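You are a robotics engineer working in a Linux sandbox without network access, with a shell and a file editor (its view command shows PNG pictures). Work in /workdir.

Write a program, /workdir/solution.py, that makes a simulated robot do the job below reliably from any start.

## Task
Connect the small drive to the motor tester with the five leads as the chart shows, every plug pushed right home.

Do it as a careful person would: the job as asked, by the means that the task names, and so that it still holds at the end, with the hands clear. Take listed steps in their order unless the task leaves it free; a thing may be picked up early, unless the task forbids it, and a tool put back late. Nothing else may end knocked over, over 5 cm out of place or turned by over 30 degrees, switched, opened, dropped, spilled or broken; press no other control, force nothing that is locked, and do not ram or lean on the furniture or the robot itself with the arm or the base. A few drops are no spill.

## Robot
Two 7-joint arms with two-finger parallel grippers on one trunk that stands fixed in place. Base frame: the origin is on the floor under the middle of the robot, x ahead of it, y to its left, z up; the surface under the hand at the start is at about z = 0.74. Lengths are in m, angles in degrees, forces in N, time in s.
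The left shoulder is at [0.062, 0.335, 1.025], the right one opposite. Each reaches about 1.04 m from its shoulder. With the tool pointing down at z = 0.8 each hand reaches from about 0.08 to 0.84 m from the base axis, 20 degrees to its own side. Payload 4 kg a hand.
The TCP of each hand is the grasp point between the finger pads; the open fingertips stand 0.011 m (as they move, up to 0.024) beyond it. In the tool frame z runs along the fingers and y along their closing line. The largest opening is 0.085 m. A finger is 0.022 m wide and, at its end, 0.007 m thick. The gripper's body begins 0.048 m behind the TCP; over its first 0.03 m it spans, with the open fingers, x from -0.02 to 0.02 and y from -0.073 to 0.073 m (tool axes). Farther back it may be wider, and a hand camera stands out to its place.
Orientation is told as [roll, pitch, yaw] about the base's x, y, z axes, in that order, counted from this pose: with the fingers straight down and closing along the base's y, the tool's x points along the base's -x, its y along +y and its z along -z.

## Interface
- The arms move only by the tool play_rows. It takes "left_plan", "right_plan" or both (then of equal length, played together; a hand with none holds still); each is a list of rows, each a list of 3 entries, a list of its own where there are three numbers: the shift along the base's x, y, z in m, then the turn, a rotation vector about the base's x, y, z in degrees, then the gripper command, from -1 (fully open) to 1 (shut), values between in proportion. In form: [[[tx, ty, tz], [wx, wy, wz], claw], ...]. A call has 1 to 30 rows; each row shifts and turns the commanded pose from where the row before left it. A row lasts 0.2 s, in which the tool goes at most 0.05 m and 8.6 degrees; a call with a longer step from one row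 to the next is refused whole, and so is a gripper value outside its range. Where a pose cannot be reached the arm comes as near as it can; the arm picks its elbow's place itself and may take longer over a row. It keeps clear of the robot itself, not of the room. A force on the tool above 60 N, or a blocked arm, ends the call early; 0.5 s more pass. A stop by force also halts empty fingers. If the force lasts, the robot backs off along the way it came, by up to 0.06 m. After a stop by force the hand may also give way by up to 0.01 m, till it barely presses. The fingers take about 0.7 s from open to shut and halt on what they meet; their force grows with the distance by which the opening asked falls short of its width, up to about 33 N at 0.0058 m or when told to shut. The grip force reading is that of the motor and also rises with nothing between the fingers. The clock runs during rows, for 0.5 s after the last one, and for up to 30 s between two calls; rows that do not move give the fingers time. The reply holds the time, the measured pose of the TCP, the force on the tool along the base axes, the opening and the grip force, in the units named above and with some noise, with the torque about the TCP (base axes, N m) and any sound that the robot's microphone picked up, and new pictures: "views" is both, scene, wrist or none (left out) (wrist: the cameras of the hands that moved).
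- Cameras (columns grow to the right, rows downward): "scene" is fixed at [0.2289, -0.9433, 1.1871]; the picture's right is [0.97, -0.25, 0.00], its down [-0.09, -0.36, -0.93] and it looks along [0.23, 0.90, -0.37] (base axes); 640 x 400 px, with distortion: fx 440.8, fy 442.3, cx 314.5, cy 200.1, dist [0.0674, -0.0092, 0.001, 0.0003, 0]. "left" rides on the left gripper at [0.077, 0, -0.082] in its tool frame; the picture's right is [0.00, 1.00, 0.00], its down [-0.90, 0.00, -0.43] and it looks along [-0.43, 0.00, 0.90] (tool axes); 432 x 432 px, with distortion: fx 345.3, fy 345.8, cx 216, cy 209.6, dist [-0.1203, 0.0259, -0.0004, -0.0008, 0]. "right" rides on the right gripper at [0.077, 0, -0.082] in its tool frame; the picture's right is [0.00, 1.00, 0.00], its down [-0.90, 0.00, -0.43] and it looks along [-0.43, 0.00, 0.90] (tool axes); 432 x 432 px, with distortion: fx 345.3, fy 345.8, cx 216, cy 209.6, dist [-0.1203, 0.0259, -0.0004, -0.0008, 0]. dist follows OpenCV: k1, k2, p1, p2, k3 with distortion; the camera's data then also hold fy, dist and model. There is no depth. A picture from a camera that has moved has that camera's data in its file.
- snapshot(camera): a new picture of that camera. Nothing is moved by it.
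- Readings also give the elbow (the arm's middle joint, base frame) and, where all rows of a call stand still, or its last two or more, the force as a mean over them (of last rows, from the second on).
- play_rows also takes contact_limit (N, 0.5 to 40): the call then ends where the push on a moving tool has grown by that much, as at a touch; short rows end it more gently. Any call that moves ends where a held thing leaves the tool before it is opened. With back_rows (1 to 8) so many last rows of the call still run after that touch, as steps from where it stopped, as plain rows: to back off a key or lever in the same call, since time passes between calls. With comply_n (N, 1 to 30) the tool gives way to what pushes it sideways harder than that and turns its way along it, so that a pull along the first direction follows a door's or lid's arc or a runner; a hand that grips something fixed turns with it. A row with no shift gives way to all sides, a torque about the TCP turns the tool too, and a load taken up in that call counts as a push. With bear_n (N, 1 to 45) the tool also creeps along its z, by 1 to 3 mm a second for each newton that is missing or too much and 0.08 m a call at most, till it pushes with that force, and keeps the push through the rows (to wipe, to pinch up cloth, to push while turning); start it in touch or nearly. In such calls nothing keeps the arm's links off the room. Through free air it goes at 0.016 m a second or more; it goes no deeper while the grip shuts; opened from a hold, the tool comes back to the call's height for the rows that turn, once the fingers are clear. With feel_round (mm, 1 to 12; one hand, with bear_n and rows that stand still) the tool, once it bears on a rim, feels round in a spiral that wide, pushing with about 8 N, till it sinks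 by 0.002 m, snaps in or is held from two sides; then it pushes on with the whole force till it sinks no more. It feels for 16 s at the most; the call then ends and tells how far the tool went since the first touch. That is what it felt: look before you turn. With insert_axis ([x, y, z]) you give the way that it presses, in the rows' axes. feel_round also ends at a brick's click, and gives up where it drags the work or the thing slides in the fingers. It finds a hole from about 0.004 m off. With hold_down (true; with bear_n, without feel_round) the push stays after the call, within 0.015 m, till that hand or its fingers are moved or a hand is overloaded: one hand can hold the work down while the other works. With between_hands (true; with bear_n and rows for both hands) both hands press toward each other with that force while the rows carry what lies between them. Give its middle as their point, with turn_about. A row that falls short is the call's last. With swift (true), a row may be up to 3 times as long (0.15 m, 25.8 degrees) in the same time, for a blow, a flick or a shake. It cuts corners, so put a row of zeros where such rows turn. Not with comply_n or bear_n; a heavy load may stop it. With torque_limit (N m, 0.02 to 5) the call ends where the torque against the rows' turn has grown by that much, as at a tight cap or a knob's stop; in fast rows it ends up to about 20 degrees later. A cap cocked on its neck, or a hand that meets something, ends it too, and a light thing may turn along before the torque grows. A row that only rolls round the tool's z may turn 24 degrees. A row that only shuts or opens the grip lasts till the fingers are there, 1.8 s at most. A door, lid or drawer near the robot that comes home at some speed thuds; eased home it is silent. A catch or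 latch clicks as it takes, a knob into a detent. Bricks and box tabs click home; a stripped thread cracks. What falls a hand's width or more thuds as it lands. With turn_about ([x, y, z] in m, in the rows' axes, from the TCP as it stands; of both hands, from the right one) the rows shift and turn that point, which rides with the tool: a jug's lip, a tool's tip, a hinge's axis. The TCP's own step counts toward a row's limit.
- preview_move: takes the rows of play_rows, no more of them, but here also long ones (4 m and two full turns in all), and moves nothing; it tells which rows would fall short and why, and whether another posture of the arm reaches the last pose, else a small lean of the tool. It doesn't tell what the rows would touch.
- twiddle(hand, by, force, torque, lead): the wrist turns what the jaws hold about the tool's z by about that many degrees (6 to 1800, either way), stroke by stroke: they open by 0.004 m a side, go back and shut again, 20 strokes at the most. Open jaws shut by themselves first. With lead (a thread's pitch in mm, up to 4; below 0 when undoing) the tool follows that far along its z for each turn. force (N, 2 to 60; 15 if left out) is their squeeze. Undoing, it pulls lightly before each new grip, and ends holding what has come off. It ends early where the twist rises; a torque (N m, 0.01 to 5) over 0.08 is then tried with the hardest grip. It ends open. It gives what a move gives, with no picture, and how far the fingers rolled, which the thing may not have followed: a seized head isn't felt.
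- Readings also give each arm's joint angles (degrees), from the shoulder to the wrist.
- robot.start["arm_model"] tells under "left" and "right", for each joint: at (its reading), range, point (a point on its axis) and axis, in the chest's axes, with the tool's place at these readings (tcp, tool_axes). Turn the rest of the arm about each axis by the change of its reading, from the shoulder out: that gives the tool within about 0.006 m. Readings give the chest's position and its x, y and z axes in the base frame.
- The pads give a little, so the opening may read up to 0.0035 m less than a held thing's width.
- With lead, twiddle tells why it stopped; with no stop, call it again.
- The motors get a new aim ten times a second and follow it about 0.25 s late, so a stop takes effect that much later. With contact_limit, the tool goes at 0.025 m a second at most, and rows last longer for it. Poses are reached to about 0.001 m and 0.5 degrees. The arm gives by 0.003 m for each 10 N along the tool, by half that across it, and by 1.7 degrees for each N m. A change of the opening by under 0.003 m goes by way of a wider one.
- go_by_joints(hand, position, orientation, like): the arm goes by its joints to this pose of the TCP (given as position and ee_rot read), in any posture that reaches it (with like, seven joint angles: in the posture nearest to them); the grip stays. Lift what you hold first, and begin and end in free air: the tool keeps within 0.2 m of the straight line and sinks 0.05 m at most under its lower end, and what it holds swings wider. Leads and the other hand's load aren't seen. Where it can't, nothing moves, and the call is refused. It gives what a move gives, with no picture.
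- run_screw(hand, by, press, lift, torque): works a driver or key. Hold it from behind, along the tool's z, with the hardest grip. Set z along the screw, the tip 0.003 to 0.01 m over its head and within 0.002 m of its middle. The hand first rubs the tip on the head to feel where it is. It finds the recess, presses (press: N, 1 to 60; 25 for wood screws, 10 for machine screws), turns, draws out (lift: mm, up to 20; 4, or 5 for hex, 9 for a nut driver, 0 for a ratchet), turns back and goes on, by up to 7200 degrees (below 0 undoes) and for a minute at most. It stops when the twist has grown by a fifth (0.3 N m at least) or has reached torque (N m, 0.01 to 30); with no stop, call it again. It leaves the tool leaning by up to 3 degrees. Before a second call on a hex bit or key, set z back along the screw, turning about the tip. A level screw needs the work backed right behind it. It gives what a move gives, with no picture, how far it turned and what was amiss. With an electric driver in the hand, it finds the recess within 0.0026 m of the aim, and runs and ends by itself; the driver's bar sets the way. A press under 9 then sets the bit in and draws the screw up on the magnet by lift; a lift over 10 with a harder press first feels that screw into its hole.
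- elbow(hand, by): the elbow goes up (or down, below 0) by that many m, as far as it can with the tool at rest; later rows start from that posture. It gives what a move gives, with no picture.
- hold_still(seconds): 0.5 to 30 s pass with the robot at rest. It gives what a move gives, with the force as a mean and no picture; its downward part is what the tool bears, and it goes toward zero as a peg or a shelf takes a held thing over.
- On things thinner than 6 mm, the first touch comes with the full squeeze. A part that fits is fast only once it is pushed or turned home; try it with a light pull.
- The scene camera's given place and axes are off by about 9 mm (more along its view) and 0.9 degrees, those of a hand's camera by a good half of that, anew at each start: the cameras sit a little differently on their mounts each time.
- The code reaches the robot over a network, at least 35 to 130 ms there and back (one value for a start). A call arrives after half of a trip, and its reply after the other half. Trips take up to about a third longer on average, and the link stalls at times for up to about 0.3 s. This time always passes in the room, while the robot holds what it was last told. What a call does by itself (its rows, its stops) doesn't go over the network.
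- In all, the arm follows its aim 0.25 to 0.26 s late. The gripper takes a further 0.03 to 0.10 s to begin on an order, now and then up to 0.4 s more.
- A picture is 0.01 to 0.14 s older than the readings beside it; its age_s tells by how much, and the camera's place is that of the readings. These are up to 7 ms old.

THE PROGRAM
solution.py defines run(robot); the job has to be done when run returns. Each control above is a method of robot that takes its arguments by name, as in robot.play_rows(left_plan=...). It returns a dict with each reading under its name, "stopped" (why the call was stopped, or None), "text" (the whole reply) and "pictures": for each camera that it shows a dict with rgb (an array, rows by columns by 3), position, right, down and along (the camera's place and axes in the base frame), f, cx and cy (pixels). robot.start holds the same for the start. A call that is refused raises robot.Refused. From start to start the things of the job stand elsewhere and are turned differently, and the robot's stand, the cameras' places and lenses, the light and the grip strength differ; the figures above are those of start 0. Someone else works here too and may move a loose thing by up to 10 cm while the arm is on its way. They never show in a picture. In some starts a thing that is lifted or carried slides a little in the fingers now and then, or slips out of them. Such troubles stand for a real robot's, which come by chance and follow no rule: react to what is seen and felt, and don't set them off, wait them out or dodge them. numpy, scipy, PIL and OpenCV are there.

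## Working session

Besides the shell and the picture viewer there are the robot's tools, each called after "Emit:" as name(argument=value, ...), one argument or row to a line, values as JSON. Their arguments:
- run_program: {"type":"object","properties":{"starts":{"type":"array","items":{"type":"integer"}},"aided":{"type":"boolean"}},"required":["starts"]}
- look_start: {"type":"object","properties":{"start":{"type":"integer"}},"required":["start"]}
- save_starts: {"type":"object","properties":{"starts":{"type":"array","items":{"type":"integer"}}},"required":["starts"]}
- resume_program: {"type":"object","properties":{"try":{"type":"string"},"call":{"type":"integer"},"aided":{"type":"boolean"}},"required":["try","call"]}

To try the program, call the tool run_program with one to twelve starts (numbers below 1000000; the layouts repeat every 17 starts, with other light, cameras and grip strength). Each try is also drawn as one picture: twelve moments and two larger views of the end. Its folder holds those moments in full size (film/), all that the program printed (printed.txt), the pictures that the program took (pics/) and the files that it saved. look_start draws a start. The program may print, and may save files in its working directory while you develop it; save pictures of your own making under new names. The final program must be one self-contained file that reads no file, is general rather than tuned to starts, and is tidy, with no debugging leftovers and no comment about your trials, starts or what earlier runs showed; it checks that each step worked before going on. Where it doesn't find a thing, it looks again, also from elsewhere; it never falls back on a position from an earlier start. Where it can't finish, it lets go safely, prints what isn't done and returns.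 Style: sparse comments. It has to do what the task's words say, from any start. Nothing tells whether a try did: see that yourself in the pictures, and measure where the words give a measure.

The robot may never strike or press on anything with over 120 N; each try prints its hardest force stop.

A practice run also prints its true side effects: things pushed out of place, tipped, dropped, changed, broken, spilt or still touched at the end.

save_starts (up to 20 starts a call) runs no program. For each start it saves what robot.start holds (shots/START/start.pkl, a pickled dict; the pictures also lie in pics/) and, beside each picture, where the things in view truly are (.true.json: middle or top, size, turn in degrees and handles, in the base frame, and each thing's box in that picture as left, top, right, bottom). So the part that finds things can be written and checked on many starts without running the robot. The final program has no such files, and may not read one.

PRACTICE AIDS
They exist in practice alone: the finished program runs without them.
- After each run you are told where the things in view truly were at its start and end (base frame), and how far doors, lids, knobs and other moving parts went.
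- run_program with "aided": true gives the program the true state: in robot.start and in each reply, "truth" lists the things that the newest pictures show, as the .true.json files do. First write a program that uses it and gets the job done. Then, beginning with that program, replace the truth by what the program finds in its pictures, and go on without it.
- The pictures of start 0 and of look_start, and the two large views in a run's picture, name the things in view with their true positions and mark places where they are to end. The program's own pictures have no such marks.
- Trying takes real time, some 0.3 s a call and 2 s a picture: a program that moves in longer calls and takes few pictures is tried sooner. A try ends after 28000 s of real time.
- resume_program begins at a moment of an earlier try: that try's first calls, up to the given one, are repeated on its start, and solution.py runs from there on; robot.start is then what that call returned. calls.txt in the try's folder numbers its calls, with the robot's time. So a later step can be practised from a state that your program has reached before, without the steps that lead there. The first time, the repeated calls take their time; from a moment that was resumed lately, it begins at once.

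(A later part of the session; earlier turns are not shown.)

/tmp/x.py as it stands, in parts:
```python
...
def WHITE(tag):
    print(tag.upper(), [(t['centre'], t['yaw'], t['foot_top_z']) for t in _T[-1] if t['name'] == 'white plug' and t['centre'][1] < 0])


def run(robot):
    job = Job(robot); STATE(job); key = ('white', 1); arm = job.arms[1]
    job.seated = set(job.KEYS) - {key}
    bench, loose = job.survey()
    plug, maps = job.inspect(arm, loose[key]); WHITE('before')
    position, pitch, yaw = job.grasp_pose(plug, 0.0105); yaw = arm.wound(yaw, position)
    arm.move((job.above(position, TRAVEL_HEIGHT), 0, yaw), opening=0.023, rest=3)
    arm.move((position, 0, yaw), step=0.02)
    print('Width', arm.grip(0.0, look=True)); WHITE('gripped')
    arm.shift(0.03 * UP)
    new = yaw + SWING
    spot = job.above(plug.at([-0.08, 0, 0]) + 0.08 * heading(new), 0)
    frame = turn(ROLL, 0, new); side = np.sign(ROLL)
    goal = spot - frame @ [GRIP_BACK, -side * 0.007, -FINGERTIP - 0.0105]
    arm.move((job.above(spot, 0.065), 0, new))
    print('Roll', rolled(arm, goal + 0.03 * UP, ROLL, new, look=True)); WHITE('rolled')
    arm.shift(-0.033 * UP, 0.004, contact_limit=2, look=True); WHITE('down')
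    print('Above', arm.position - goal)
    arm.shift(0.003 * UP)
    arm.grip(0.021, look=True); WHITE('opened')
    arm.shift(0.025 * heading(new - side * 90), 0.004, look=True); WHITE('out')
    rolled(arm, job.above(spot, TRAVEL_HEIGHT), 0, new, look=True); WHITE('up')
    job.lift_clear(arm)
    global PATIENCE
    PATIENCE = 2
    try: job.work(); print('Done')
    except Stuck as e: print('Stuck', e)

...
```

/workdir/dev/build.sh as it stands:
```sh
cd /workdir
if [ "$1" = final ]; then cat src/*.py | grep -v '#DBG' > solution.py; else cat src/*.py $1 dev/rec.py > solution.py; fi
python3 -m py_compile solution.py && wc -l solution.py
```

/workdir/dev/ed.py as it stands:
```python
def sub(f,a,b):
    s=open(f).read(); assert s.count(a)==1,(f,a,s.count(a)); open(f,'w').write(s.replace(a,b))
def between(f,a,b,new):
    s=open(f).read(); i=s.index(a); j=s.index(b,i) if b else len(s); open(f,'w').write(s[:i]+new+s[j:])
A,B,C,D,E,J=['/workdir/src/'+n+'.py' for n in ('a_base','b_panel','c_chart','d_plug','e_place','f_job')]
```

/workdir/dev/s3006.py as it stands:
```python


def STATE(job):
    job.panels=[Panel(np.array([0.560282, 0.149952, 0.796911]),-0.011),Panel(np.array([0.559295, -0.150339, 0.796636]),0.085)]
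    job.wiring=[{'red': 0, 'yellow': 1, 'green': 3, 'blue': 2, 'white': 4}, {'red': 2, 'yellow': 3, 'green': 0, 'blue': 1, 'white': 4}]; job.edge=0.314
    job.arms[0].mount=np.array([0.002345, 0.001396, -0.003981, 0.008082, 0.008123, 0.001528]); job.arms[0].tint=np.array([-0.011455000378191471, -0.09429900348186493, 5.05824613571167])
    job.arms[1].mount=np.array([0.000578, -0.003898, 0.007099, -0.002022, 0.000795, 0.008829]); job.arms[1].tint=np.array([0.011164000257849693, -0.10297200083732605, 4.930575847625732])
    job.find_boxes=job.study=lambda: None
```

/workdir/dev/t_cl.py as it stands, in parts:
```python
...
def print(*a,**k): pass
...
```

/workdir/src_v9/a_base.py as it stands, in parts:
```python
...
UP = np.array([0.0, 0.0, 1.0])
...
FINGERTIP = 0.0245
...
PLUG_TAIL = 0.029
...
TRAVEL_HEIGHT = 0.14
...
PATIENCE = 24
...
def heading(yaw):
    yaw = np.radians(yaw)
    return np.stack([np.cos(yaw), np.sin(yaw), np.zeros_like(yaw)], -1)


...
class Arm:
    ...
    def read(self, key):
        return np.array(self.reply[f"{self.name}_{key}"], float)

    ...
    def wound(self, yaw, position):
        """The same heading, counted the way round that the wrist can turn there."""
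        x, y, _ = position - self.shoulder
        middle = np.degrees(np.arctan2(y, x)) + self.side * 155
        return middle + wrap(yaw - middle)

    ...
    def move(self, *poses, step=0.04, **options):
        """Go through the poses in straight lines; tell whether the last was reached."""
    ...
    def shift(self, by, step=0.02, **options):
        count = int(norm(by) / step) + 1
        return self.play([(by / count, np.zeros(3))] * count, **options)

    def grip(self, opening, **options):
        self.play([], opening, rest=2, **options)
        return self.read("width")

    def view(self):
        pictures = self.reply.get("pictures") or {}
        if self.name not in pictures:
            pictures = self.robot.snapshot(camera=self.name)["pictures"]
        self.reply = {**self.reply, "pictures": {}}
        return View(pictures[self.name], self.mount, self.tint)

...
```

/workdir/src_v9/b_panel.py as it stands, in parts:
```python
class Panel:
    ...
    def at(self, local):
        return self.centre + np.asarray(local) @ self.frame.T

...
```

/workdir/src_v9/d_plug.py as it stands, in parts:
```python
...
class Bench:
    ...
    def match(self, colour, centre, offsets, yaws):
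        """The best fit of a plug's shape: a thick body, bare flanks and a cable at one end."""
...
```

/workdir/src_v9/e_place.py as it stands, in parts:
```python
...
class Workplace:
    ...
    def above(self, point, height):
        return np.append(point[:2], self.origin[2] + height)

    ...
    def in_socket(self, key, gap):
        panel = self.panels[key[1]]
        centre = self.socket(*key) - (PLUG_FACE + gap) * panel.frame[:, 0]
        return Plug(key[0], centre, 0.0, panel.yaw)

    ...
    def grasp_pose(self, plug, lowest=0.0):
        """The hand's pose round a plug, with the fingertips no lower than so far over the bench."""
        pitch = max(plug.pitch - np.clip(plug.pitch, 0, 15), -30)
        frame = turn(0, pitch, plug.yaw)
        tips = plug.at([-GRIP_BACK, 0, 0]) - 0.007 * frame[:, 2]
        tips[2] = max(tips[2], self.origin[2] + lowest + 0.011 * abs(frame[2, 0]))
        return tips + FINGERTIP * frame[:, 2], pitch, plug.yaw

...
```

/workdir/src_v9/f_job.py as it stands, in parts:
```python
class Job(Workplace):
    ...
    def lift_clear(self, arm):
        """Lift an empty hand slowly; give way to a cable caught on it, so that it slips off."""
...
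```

Emit:
resume_program(
  try="030_start3006",
  call=315,
  aided=true,
)

```text
start 3006: the program ran to its end; ended at 962 s after 44 calls; force stops 0; side effects: none; picture: runs/033_start3006/film.png
truly, at the start (base frame, m): blue lead middle [0.284, 0.023, 0.743]; blue plug middle [0.27, 0.304, 0.747], turned 3.0 degrees; blue plug middle [0.298, -0.259, 0.747], turned -177.0 degrees; white lead middle [0.424, -0.055, 0.744]; white plug middle [0.469, 0.22, 0.748], turned -15.0 degrees; white plug middle [0.387, -0.332, 0.747], turned 172.0 degrees; red lead middle [0.39, 0.107, 0.743]; red plug middle [0.392, 0.389, 0.747], turned 0.0 degrees; red plug middle [0.388, -0.175, 0.747], turned 180.0 degrees; green lead middle [0.545, -0.118, 0.743]; green plug middle [0.548, 0.164, 0.747], turned -1.0 degrees; green plug middle [0.542, -0.4, 0.747], turned 179.0 degrees; yellow lead middle [0.458, 0.02, 0.743]; yellow plug middle [0.451, 0.301, 0.747], turned -6.0 degrees; yellow plug middle [0.466, -0.262, 0.747], turned -179.0 degrees
truly, at the end (base frame, m): blue lead middle [0.409, 0.021, 0.766]; blue plug middle [0.546, 0.15, 0.796], turned -90.0 degrees; blue plug middle [0.546, -0.105, 0.796], turned -90.0 degrees; white lead middle [0.406, -0.059, 0.757]; white plug middle [0.543, 0.06, 0.796], turned -90.0 degrees; white plug middle [0.354, -0.316, 0.748], turned -164.0 degrees; red lead middle [0.44, 0.043, 0.764]; red plug middle [0.546, 0.24, 0.796], turned -90.0 degrees; red plug middle [0.546, -0.15, 0.796], turned -90.0 degrees; green lead middle [0.407, -0.006, 0.771]; green plug middle [0.546, 0.105, 0.796], turned -125.0 degrees; green plug middle [0.546, -0.06, 0.796], turned -90.0 degrees; yellow lead middle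 [0.44, 0.002, 0.768]; yellow plug middle [0.546, 0.195, 0.796], turned -90.0 degrees; yellow plug middle [0.546, -0.195, 0.796], turned -90.0 degrees
BEFORE [([0.361, -0.315, 0.748], -158.0, [0.74, 0.757])]
Width 0.0154
GRIPPED [([0.359, -0.315, 0.749], -168.0, [0.74, 0.757])]
Roll True
ROLLED [([0.364, -0.315, 0.781], -178.0, [0.77, 0.793])]
DOWN [([0.363, -0.315, 0.751], -178.0, [0.74, 0.762])]
Above [-0.0007 -0.0001  0.0001]
OPENED [([0.354, -0.316, 0.748], -165.0, [0.74, 0.757])]
OUT [([0.354, -0.316, 0.748], -165.0, [0.74, 0.757])]
UP [([0.354, -0.316, 0.748], -165.0, [0.74, 0.757])]
Stuck too many attempts in a row failed
```

```bash
cd /workdir && python3 - <<'E'
s=open('dev/x_tip.py').read()
i=s.index("    position, pitch, yaw = job.grasp_pose(plug, 0.0105)"); j=s.index("    global PATIENCE")
s=s[:i]+'''    position, pitch, yaw = job.grasp_pose(plug, 0.001); yaw = arm.wound(yaw, position)
    arm.move((job.above(position, TRAVEL_HEIGHT), 0, yaw), opening=0.023, rest=3)
    arm.move((position, 0, yaw), step=0.02)
    print('Width', arm.grip(0.0))
    arm.shift(0.05 * UP)
    anchor = job.in_socket(('white', 0), 0).at([-PLUG_TAIL, 0, 0])
    x, y, _ = plug.centre - anchor
    new = arm.wound(np.degrees(np.arctan2(y, x)), position)
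    arm.move((arm.position, 0, new))
    arm.shift(0.2 * heading(new), contact_limit=2.5, look=True); WHITE('taut')
    job.arms[0].view()
    arm.shift(-0.005 * heading(new))
    arm.move((job.above(arm.position, FINGERTIP + 0.002), 0, new), contact_limit=3)
    job.arms[0].view()
    arm.grip(0.045, look=True); WHITE('opened')
    job.lift_clear(arm)
'''+s[j:]
open('dev/x_pull.py','w').write(s)
E
cat dev/s3006.py dev/x_pull.py > /tmp/x.py; sh dev/build.sh /tmp/x.py
```

```text
1480 solution.py
```

Emit:
resume_program(
  try="030_start3006",
  call=315,
  aided=true,
)

```text
start 3006: the program ran to its end; ended at 969 s after 44 calls; force stops 0; side effects: none; picture: runs/034_start3006/film.png
truly, at the start (base frame, m): blue lead middle [0.284, 0.023, 0.743]; blue plug middle [0.27, 0.304, 0.747], turned 3.0 degrees; blue plug middle [0.298, -0.259, 0.747], turned -177.0 degrees; white lead middle [0.424, -0.055, 0.744]; white plug middle [0.469, 0.22, 0.748], turned -15.0 degrees; white plug middle [0.387, -0.332, 0.747], turned 172.0 degrees; red lead middle [0.39, 0.107, 0.743]; red plug middle [0.392, 0.389, 0.747], turned 0.0 degrees; red plug middle [0.388, -0.175, 0.747], turned 180.0 degrees; green lead middle [0.545, -0.118, 0.743]; green plug middle [0.548, 0.164, 0.747], turned -1.0 degrees; green plug middle [0.542, -0.4, 0.747], turned 179.0 degrees; yellow lead middle [0.458, 0.02, 0.743]; yellow plug middle [0.451, 0.301, 0.747], turned -6.0 degrees; yellow plug middle [0.466, -0.262, 0.747], turned -179.0 degrees
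truly, at the end (base frame, m): blue lead middle [0.41, 0.022, 0.764]; blue plug middle [0.546, 0.15, 0.796], turned -90.0 degrees; blue plug middle [0.546, -0.105, 0.796], turned -90.0 degrees; white lead middle [0.417, -0.133, 0.756]; white plug middle [0.543, 0.059, 0.796], turned -86.0 degrees; white plug middle [0.324, -0.388, 0.748], turned -179.0 degrees; red lead middle [0.442, 0.049, 0.763]; red plug middle [0.546, 0.24, 0.796], turned -90.0 degrees; red plug middle [0.546, -0.15, 0.796], turned -90.0 degrees; green lead middle [0.431, -0.04, 0.779]; green plug middle [0.546, 0.105, 0.796], turned -120.0 degrees; green plug middle [0.546, -0.06, 0.796], turned -90.0 degrees; yellow lead middle [0.449, 0.005, 0.767]; yellow plug middle [0.546, 0.195, 0.796], turned -89.0 degrees; yellow plug middle [0.546, -0.195, 0.796], turned -90.0 degrees
BEFORE [([0.361, -0.315, 0.748], -158.0, [0.74, 0.757])]
Width 0.0148
TAUT [([0.313, -0.427, 0.798], 160.0, [0.79, 0.807])]
OPENED [([0.324, -0.387, 0.748], 178.0, [0.74, 0.757])]
Stuck too many attempts in a row failed
```

```bash
cd /workdir && cut -c1-220 runs/034_start3006/moves.txt | sed -n 9,26p; python3 dev/lib.py runs/034_start3006 7 21 3
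```

```text
6 play_rows 872.2 (1)  r [0.3603, -0.3125, 0.7641] [-0.3, 0.0, -88.1] [0.8, 0.5, 0.0] 0.0227 [-10, 34, -17, 133, 34, 17, 54] 
7 play_rows 873.6 (2)  r [0.3604, -0.3125, 0.7643] [-0.2, 0.0, -87.8] [-1.2, 0.3, 0.8] 0.0148 [-10, 34, -17, 133, 34, 17, 54] 
>>> Width 0.0148
8 play_rows 874.8 (4)  r [0.3603, -0.3119, 0.8144] [-0.2, 0.0, -87.8] [-0.1, 0.2, 1.1] 0.0148 [-18, 27, -28, 130, 27, 28, 61] 
9 play_rows 876.0 (5)  r [0.3604, -0.3119, 0.814] [-0.1, 0.0, -112.4] [-0.2, 0.3, -0.9] 0.0152 [-13, 26, -21, 131, 20, 26, 43] 
10 play_rows 881.8 (26) {'contact_limit': 2.5, 'views': 'wrist'} r [0.3138, -0.424, 0.814] [-0.1, 0.0, -112.3] [0.3, 2.6, -0.8] 0.0148 [-38, 24, -22, 136, 22, 24, 64] ['stopped in row 8 (right hand): the force on the too
>>> TAUT [([0.313, -0.427, 0.798], 160.0, [0.79, 0.807])]
11 snapshot None (1)  ['taken']
12 play_rows 882.7 (4)  r [0.3159, -0.4192, 0.8137] [-0.1, 0.0, -112.2] [0.2, 1.8, -0.6] 0.0148 [-37, 24, -22, 136, 22, 24, 63] 
13 play_rows 885.2 (7) {'contact_limit': 3} r [0.3157, -0.4198, 0.7671] [-0.1, 0.0, -112.2] [0.4, 2.1, -0.5] 0.0148 [-28, 32, -11, 139, 30, 12, 57] 
14 snapshot None (1)  ['taken']
15 play_rows 886.6 (4) {'views': 'wrist'} r [0.3158, -0.4196, 0.7671] [-0.1, 0.0, -112.3] [0.2, -0.3, 0.4] 0.0447 [-28, 32, -11, 139, 30, 12, 57] 
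>>> OPENED [([0.324, -0.387, 0.748], 178.0, [0.74, 0.757])]
16 play_rows 898.1 (9) {'contact_limit': 4} r [0.3162, -0.4195, 1.0407] [0.0, 0.0, -112.3] [-0.4, -0.6, -0.5] 0.0447 [-52, -4, -30, 110, -2, 73, 90] 
17 play_rows 902.1 (3)  r [0.3684, -0.2402, 1.1492] [0.1, 3.0, -3.1] [0.6, 0.1, -0.4] 0.0847 [-31, 7, -52, 83, 4, 95, 156] 
18 snapshot None (1)  ['taken']
19 snapshot None (1)  ['taken']
>>> SURVEY 2 edge 0.314 missing []  
```

View /tmp/a.png

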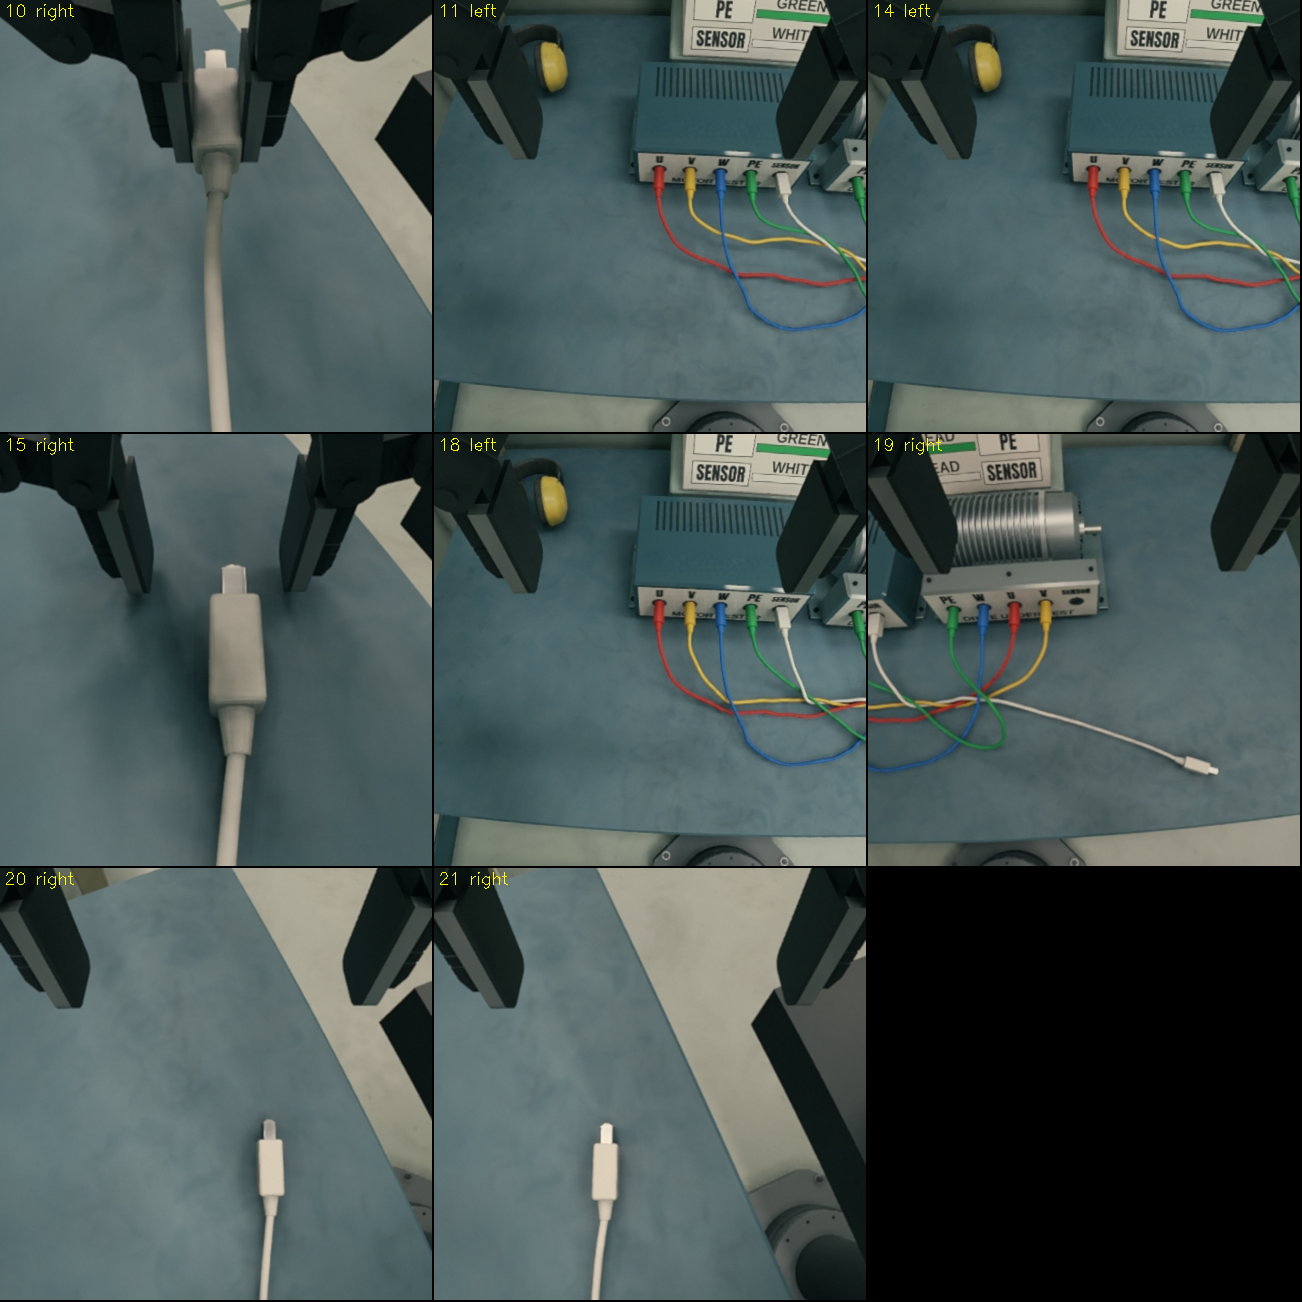

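```bash
cd /workdir && sed -n '1,2p;314,336p' runs/034_start3006/calls.txt | tr '\n' ';'; printf '\nROLL, SWING = -55, 0\n' > /tmp/p.py; cat dev/s3006.py dev/x_tip.py /tmp/p.py > /tmp/x.py; sh dev/build.sh /tmp/x.py
```

```text
1 1.0 s play_rows;2 2.3 s play_rows;314 856.3 s play_rows;315 858.5 s play_rows;316 858.6 s snapshot;317 858.7 s snapshot;318 865.3 s play_rows;319 867.2 s play_rows;320 870.3 s play_rows;321 872.2 s play_rows;322 873.6 s play_rows;323 874.8 s play_rows;324 876.0 s play_rows;325 881.8 s play_rows;326 881.9 s snapshot;327 882.7 s play_rows;328 885.2 s play_rows;329 885.2 s snapshot;330 886.6 s play_rows;331 898.1 s play_rows;332 902.1 s play_rows;333 902.2 s snapshot;334 902.2 s snapshot;335 909.3 s play_rows;336 911.0 s play_rows;1484 solution.py
```

Emit:
resume_program(
  try="034_start3006",
  call=332,
  aided=true,
)

```text
start 3006: the program ran to its end; ended at 1010 s after 45 calls; force stops 0; side effects: none; picture: runs/035_start3006/film.png
truly, at the start (base frame, m): blue lead middle [0.284, 0.023, 0.743]; blue plug middle [0.27, 0.304, 0.747], turned 3.0 degrees; blue plug middle [0.298, -0.259, 0.747], turned -177.0 degrees; white lead middle [0.424, -0.055, 0.744]; white plug middle [0.469, 0.22, 0.748], turned -15.0 degrees; white plug middle [0.387, -0.332, 0.747], turned 172.0 degrees; red lead middle [0.39, 0.107, 0.743]; red plug middle [0.392, 0.389, 0.747], turned 0.0 degrees; red plug middle [0.388, -0.175, 0.747], turned 180.0 degrees; green lead middle [0.545, -0.118, 0.743]; green plug middle [0.548, 0.164, 0.747], turned -1.0 degrees; green plug middle [0.542, -0.4, 0.747], turned 179.0 degrees; yellow lead middle [0.458, 0.02, 0.743]; yellow plug middle [0.451, 0.301, 0.747], turned -6.0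 degrees; yellow plug middle [0.466, -0.262, 0.747], turned -179.0 degrees
truly, at the end (base frame, m): blue lead middle [0.41, 0.022, 0.764]; blue plug middle [0.546, 0.15, 0.796], turned -90.0 degrees; blue plug middle [0.546, -0.105, 0.796], turned -90.0 degrees; white lead middle [0.415, -0.132, 0.756]; white plug middle [0.543, 0.059, 0.796], turned -87.0 degrees; white plug middle [0.319, -0.386, 0.748], turned 178.0 degrees; red lead middle [0.442, 0.048, 0.763]; red plug middle [0.546, 0.24, 0.796], turned -90.0 degrees; red plug middle [0.546, -0.15, 0.796], turned -90.0 degrees; green lead middle [0.431, -0.04, 0.779]; green plug middle [0.546, 0.105, 0.796], turned -119.0 degrees; green plug middle [0.546, -0.06, 0.796], turned -90.0 degrees; yellow lead middle [0.448, 0.005, 0.767]; yellow plug middle [0.546, 0.195, 0.796], turned -89.0 degrees; yellow plug middle [0.546, -0.195, 0.796], turned -90.0 degrees
BEFORE [([0.324, -0.387, 0.748], 178.0, [0.74, 0.757])]
Width 0.0148
GRIPPED [([0.323, -0.387, 0.749], -143.0, [0.74, 0.757])]
Roll True
ROLLED [([0.327, -0.389, 0.781], 157.0, [0.77, 0.792])]
DOWN [([0.327, -0.388, 0.751], 157.0, [0.74, 0.762])]
Above [0.0007 0.0003 0.0005]
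OPENED [([0.32, -0.387, 0.748], -178.0, [0.74, 0.757])]
OUT [([0.32, -0.387, 0.748], -178.0, [0.74, 0.757])]
UP [([0.32, -0.387, 0.748], -178.0, [0.74, 0.757])]
Stuck too many attempts in a row failed
```

```bash
cd /workdir && python3 - <<'E'
exec(open('dev/ed.py').read())
f='dev/x_tip.py'
s=open(f).read().replace('0.0105','0.012'); open(f,'w').write(s)
sub(f,"    arm.shift(0.003 * UP)\n    arm.grip(0.021,","    arm.grip(0.019,")
E
printf '\nROLL, SWING = -57, 0\n' > /tmp/p.py; cat dev/s3006.py dev/x_tip.py /tmp/p.py > /tmp/x.py; sh dev/build.sh /tmp/x.py
```

```text
1483 solution.py
```

Emit:
resume_program(
  try="030_start3006",
  call=315,
  aided=true,
)

```text
start 3006: the program ran to its end; ended at 959 s after 44 calls; force stops 0; side effects: none; picture: runs/036_start3006/film.png
truly, at the start (base frame, m): blue lead middle [0.284, 0.023, 0.743]; blue plug middle [0.27, 0.304, 0.747], turned 3.0 degrees; blue plug middle [0.298, -0.259, 0.747], turned -177.0 degrees; white lead middle [0.424, -0.055, 0.744]; white plug middle [0.469, 0.22, 0.748], turned -15.0 degrees; white plug middle [0.387, -0.332, 0.747], turned 172.0 degrees; red lead middle [0.39, 0.107, 0.743]; red plug middle [0.392, 0.389, 0.747], turned 0.0 degrees; red plug middle [0.388, -0.175, 0.747], turned 180.0 degrees; green lead middle [0.545, -0.118, 0.743]; green plug middle [0.548, 0.164, 0.747], turned -1.0 degrees; green plug middle [0.542, -0.4, 0.747], turned 179.0 degrees; yellow lead middle [0.458, 0.02, 0.743]; yellow plug middle [0.451, 0.301, 0.747], turned -6.0 degrees; yellow plug middle [0.466, -0.262, 0.747], turned -179.0 degrees
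truly, at the end (base frame, m): blue lead middle [0.408, 0.022, 0.768]; blue plug middle [0.546, 0.15, 0.796], turned -90.0 degrees; blue plug middle [0.546, -0.105, 0.796], turned -90.0 degrees; white lead middle [0.433, -0.068, 0.768]; white plug middle [0.543, 0.06, 0.796], turned -90.0 degrees; white plug middle [0.543, -0.24, 0.795], turned -90.0 degrees; red lead middle [0.44, 0.041, 0.765]; red plug middle [0.546, 0.24, 0.796], turned -90.0 degrees; red plug middle [0.546, -0.15, 0.796], turned -90.0 degrees; green lead middle [0.408, -0.011, 0.771]; green plug middle [0.546, 0.105, 0.796], turned -125.0 degrees; green plug middle [0.546, -0.06, 0.796], turned -90.0 degrees; yellow lead middle [0.44, 0.0, 0.768]; yellow plug middle [0.546, 0.195, 0.796], turned -90.0 degrees; yellow plug middle [0.546, -0.195, 0.796], turned -90.0 degrees
BEFORE [([0.361, -0.315, 0.748], -158.0, [0.74, 0.757])]
Width 0.0148
GRIPPED [([0.359, -0.315, 0.748], -137.0, [0.74, 0.757])]
Roll True
ROLLED [([0.364, -0.315, 0.781], -178.0, [0.77, 0.793])]
DOWN [([0.364, -0.315, 0.751], -178.0, [0.74, 0.762])]
Above [-0.0005 -0.0001  0.0002]
OPENED [([0.362, -0.317, 0.751], -178.0, [0.74, 0.762])]
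OUT [([0.369, -0.317, 0.748], -178.0, [0.74, 0.755])]
UP [([0.369, -0.317, 0.748], -178.0, [0.74, 0.755])]
Done
```

```bash
cd /workdir && cut -c1-250 runs/036_start3006/moves.txt | sed -n 12,60p | grep -v "^>>> [A-Z]"; printf '\nROLL, SWING = 57, 75\n' > /tmp/p.py; cat dev/s3006.py dev/x_tip.py /tmp/p.py > /tmp/x.py; sh dev/build.sh /tmp/x.py
```

```text
8 play_rows 872.6 (3)  r [0.3599, -0.3122, 0.8058] [0.0, 0.0, -87.8] [0.2, 0.2, -0.8] 0.0148 [-16, 28, -26, 131, 28, 26, 60] 
9 play_rows 873.4 (3)  r [0.3594, -0.3159, 0.8042] [0.0, 0.0, -87.8] [-0.1, 0.0, -0.6] 0.0148 [-17, 28, -26, 132, 28, 25, 60] 
10 play_rows 875.8 (9) {'views': 'wrist'} r [0.3868, -0.3108, 0.7963] [-56.7, -0.2, -87.9] [0.9, -0.1, -0.8] 0.0148 [-7, 67, -20, 74, 11, 99, 77] 
11 play_rows 878.5 (7) {'contact_limit': 2, 'views': 'wrist'} r [0.3862, -0.311, 0.7657] [-56.8, -0.2, -87.9] [-0.2, -0.1, 0.7] 0.0148 [-7, 70, -19, 73, 12, 96, 77] ['stopped in row 10 (right hand): the force on the tool changed by as much as was ask
12 play_rows 879.6 (4) {'views': 'wrist'} r [0.3861, -0.3109, 0.7661] [-56.8, -0.2, -87.9] [-0.2, 0.6, 1.5] 0.0188 [-7, 70, -19, 73, 12, 96, 77] 
13 play_rows 882.0 (4) {'views': 'wrist'} r [0.4066, -0.3113, 0.765] [-56.8, 0.0, -87.6] [-10.0, -1.5, 1.7] 0.0195 [-6, 72, -19, 67, 12, 100, 78] 
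14 play_rows 884.4 (2) {'views': 'wrist'} r [0.3645, -0.3154, 0.881] [0.0, 0.0, -88.0] [-0.2, 0.0, -0.9] 0.019 [-21, 17, -29, 125, 12, 40, 76] 
15 play_rows 891.3 (4) {'contact_limit': 4} r [0.3643, -0.316, 1.0398] [0.0, 0.0, -88.0] [0.1, -0.1, 0.5] 0.0193 [-27, 2, -30, 106, 1, 72, 89] 
16 play_rows 894.7 (2)  r [0.3703, -0.2387, 1.1492] [0.0, 3.1, -3.2] [-0.2, 0.3, -0.4] 0.0851 [-19, 6, -38, 83, 2, 95, 158] 
17 snapshot None (1)  ['taken']
18 snapshot None (1)  ['taken']
>>> order white1 0.2
>>> next ('white', 1) [ 0.3698 -0.3212  0.7473] -90
19 play_rows 900.8 (5) {'views': 'wrist'} r [0.4004, -0.3761, 0.8807] [-0.2, 11.9, -89.9] [0.7, -0.5, 0.5] 0.0851 [-33, 22, -20, 117, -6, 45, 109] 
20 play_rows 902.6 (2) {'views': 'wrist'} r [0.3395, -0.3755, 0.8814] [0.1, 12.3, -89.8] [-0.3, 0.3, 0.0] 0.0851 [-39, 16, -21, 127, -9, 42, 116] 
>>> inspect [1.5 1.5] [1.   1.   0.87 0.86] [err [-0.1 -0.9  0.1] dyaw -0.1 pitch 2.6 tilt 90]
>>> way_in 0.0 0.0
21 play_rows 905.5 (3)  r [0.3688, -0.3124, 0.88] [-0.1, -0.2, -88.3] [-0.2, -0.7, 0.0] 0.0233 [-3, 15, -8, 125, 3, 40, 85] 
22 play_rows 906.7 (1)  r [0.3671, -0.3121, 0.7946] [0.0, 0.2, -87.9] [-1.0, -0.2, -0.9] 0.0233 [-2, 28, -6, 131, 7, 21, 82] 
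23 play_rows 907.8 (1) {'contact_limit': 5} r [0.3673, -0.3123, 0.7837] [0.3, -0.1, -88.4] [-0.2, -0.5, -0.6] 0.0233 [0, 30, -5, 132, 7, 18, 81] 
24 play_rows 909.5 (1) {'contact_limit': 5} r [0.3681, -0.3129, 0.7659] [0.3, -0.1, -87.8] [0.2, -0.4, -0.5] 0.0233 [0, 33, -4, 132, 8, 15, 81] 
25 play_rows 910.7 (2)  r [0.3684, -0.313, 0.7663] [-0.1, 0.2, -87.8] [1.1, 0.1, 0.7] 0.0169 [-1, 33, -4, 132, 8, 16, 81] 
26 play_rows 912.4 (7)  r [0.3685, -0.313, 0.8792] [-0.1, 0.2, -87.9] [0.4, -0.3, -1.0] 0.0169 [-4, 15, -8, 125, 3, 40, 86] 
27 play_rows 921.7 (27) {'contact_limit': 10} r [0.5047, -0.2396, 0.8144] [-0.1, -0.1, -0.1] [-0.3, 0.0, -0.2] 0.0172 [-5, 40, -25, 102, 23, 43, 148] 
28 play_rows 923.4 (4) {'contact_limit': 4, 'views': 'wrist'} r [0.5172, -0.2407, 0.8161] [-0.1, -0.2, 0.4] [0.7, -0.4, -0.9] 0.0172 [-6, 40, -26, 100, 24, 45, 149] 
>>> hold 0.6911764705882353 was [ 0.0035 -0.     -0.0186] 0.0 [err [0.2 0.3 0.5] dyaw 0.4 pitch -0.2 tilt 90] now [err [-0.2 -0.   1.1] dyaw 0.3 pitch -0.5 tilt 90]
>>> slid px 0.9
29 play_rows 924.4 (2) {'contact_limit': 4} r [0.5224, -0.24, 0.8151] [0.2, 0.3, -0.1] [-0.2, 0.0, -0.6] 0.0172 [-6, 41, -26, 99, 23, 46, 149] 
30 play_rows 925.8 (3) {'contact_limit': 6} r [0.5327, -0.24, 0.8149] [-0.1, 0.3, 0.1] [-2.5, 0.4, -0.2] 0.0172 [-5, 42, -26, 96, 23, 47, 150] 
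>>> depth 0.006414539762377538
31 play_rows 928.0 (5) {'contact_limit': 22} r [0.5405, -0.2401, 0.8142] [0.0, 1.2, 0.3] [-0.6, 0.0, -2.2] 0.0172 [-6, 44, -26, 94, 23, 49, 150] ['heard: snap', 'stopped in row 8 (right hand): the force on the tool changed by as much as was asked; th
32 play_rows 929.4 (2)  r [0.5402, -0.24, 0.8139] [-0.2, 0.5, 0.3] [-3.8, 1.2, -2.0] 0.0166 [-5, 43, -26, 95, 24, 48, 150] 
>>> press -3.7982155831811113
33 play_rows 930.8 (2)  r [0.5403, -0.2401, 0.814] [-0.2, 0.8, 0.4] [-7.9, 1.7, -2.3] 0.0166 [-6, 43, -26, 94, 24, 49, 150] 
>>> press -7.89746930675717
>>> short -0.0008530051990265318
34 play_rows 931.6 (1)  r [0.5402, -0.2401, 0.8138] [-0.2, 0.4, 0.3] [-2.0, 0.5, -3.9] 0.0166 [-6, 43, -26, 95, 24, 48, 150] 
35 play_rows 932.7 (1)  r [0.5407, -0.2406, 0.8154] [0.2, 0.1, 0.3] [0.1, 0.3, 0.2] 0.0263 [-6, 43, -26, 95, 24, 48, 150] 
36 play_rows 933.9 (1)  r [0.5415, -0.2407, 0.8351] [0.2, 0.1, 0.3] [0.2, 0.3, 0.0] 0.0263 [-7, 41, -27, 94, 23, 50, 151] 
37 play_rows 942.6 (7) {'contact_limit': 4} r [0.5414, -0.2405, 1.0402] [0.3, 0.1, 0.3] [-0.5, 0.4, 0.0] 0.0263 [-9, 29, -33, 74, 15, 82, 157] 
1483 solution.py
```

Emit:
resume_program(
  try="030_start3006",
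  call=315,
  aided=true,
)

```text
start 3006: the program ran to its end; ended at 957 s after 43 calls; force stops 0; side effects: none; picture: runs/037_start3006/film.png
truly, at the start (base frame, m): blue lead middle [0.284, 0.023, 0.743]; blue plug middle [0.27, 0.304, 0.747], turned 3.0 degrees; blue plug middle [0.298, -0.259, 0.747], turned -177.0 degrees; white lead middle [0.424, -0.055, 0.744]; white plug middle [0.469, 0.22, 0.748], turned -15.0 degrees; white plug middle [0.387, -0.332, 0.747], turned 172.0 degrees; red lead middle [0.39, 0.107, 0.743]; red plug middle [0.392, 0.389, 0.747], turned 0.0 degrees; red plug middle [0.388, -0.175, 0.747], turned 180.0 degrees; green lead middle [0.545, -0.118, 0.743]; green plug middle [0.548, 0.164, 0.747], turned -1.0 degrees; green plug middle [0.542, -0.4, 0.747], turned 179.0 degrees; yellow lead middle [0.458, 0.02, 0.743]; yellow plug middle [0.451, 0.301, 0.747], turned -6.0 degrees; yellow plug middle [0.466, -0.262, 0.747], turned -179.0 degrees
truly, at the end (base frame, m): blue lead middle [0.409, 0.021, 0.766]; blue plug middle [0.546, 0.15, 0.796], turned -90.0 degrees; blue plug middle [0.546, -0.105, 0.796], turned -90.0 degrees; white lead middle [0.421, -0.058, 0.757]; white plug middle [0.543, 0.06, 0.796], turned -90.0 degrees; white plug middle [0.437, -0.315, 0.748], turned -143.0 degrees; red lead middle [0.44, 0.044, 0.764]; red plug middle [0.546, 0.24, 0.796], turned -90.0 degrees; red plug middle [0.546, -0.15, 0.796], turned -90.0 degrees; green lead middle [0.407, -0.006, 0.771]; green plug middle [0.546, 0.105, 0.796], turned -125.0 degrees; green plug middle [0.546, -0.06, 0.796], turned -90.0 degrees; yellow lead middle [0.44, 0.003, 0.768]; yellow plug middle [0.546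, 0.195, 0.796], turned -90.0 degrees; yellow plug middle [0.546, -0.195, 0.796], turned -90.0 degrees
BEFORE [([0.361, -0.315, 0.748], -158.0, [0.74, 0.757])]
Width 0.0154
GRIPPED [([0.36, -0.315, 0.749], 170.0, [0.74, 0.757])]
Roll True
ROLLED [([0.433, -0.258, 0.781], 77.0, [0.769, 0.792])]
DOWN [([0.434, -0.257, 0.751], 77.0, [0.74, 0.762])]
Above [-0.     -0.0001  0.0006]
OPENED [([0.438, -0.258, 0.748], -98.0, [0.74, 0.757])]
OUT [([0.438, -0.258, 0.748], -99.0, [0.74, 0.757])]
UP [([0.438, -0.258, 0.748], -99.0, [0.74, 0.757])]
Stuck too many attempts in a row failed
```

```bash
cd /workdir && python3 - <<'E'
import glob,re,collections
W=collections.defaultdict(list)
for f in glob.glob('runs/02[2-9]*/moves.txt'):
    L=open(f).read().split('\n'); col=None
    for i,l in enumerate(L):
        m=re.match(r">>> next \('(\w+)'",l)
        if m: col=m[1]
        if l.startswith('>>> way_in'):
            for k in L[i+1:i+10]:
                m=re.search(r'\] (0\.0\d+) \[',k)
                if m and float(m[1])<0.0195: W[col=='white'].append(float(m[1])); break
for k in W: print(k,sorted(collections.Counter(W[k]).items()))
E
grep -n "def reaches" -A5 src/a_base.py; grep -n "def move" -A8 src/a_base.py; sed -n 325,366p src/f_job.py
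```

```text
False [(0.0031, 1), (0.0144, 2), (0.0145, 9), (0.0146, 41), (0.0147, 69), (0.0148, 64), (0.0149, 55), (0.015, 26), (0.0151, 32), (0.0152, 21), (0.0153, 18), (0.0154, 13), (0.0155, 5), (0.0156, 3), (0.0158, 3), (0.0159, 3), (0.016, 1)]
True [(0.0164, 1), (0.0165, 1), (0.0166, 10), (0.0167, 11), (0.0168, 15), (0.0169, 13), (0.017, 8), (0.0171, 15), (0.0172, 14), (0.0173, 6), (0.0174, 2), (0.0175, 1)]
159:    def reaches(self, position, pitch, yaw):
160-        wrist = position + self.hand_length * turn(0, pitch, yaw)[:, 2]
161-        distance = norm(wrist - self.shoulder)
162-        return (distance > self.reach[0]) & (distance < self.reach[1])
163-
164-    def wound(self, yaw, position):
186:    def move(self, *poses, step=0.04, **options):
187-        """Go through the poses in straight lines; tell whether the last was reached."""
188-        position, angles = self.position, np.append(self.read("ee_rot")[:2], self.yaw)
189-        steps = []
190-        for goal, pitch, yaw in poses:
191-            change = np.array([0, pitch, yaw]) - angles
192-            count = int(max(norm(goal - position) / step, np.abs(change).sum() / 8.4)) + 1
193-            frames = Rotation.from_euler(
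194-                "xyz", np.linspace(angles, angles + change, count + 1), degrees=True)
        arm = self.arms[key[1]]
        self.tries[key] += 1
        self.last_seen.pop(key, None)
        self.make_room(key[1], plug.centre)
        seen = self.inspect(arm, plug)
        if seen is None:
            return None
        plug, way = seen[0], self.way_in(key[1], *seen)
        if way is None:
            self.tries[key] += 2
            return None
        landing, (position, pitch, yaw) = way
        yaw = arm.wound(yaw, position)
        if not arm.move((self.above(landing, TRAVEL_HEIGHT), pitch, yaw),
                        opening=plug.width + 0.006, rest=3):
            return None
        arm.move((landing + 0.03 * UP, pitch, yaw), step=0.03)
        arm.move((landing + 0.018 * UP, pitch, yaw), contact_limit=5)
        arm.move((landing, pitch, yaw), (position, pitch, yaw), step=0.004, contact_limit=5)
        if 0.0007 < (high := arm.position[2] - position[2]) < 0.004:
            arm.shift(-high * UP)
        held = Plug(plug.colour, (plug.centre - arm.position) @ arm.frame * [1, 0, 1],
                    plug.pitch - pitch, 0.0)
        x, _, z = held.at([-GRIP_BACK, 0, 0])
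        if abs(x) > 0.006 or z < 0.0008 - FINGERTIP:
            self.tries[key] += 1
        elif plug.is_gripped(arm.grip(0.0)):
            return (position, pitch, yaw), held
        print("pick failed", x, z + FINGERTIP, arm.read("width"), arm.position[2]) #DBG
        self.let_go(arm)
        return None

    def lift(self, arm, held):
        """Lift a gripped plug; tell whether it came along."""
        self.rise(arm)
        if held.is_gripped(arm.read("width")):
            return True
        print("lift failed", arm.read("width")) #DBG
        self.let_go(arm)
        return False

    def let_go(self, arm):
```

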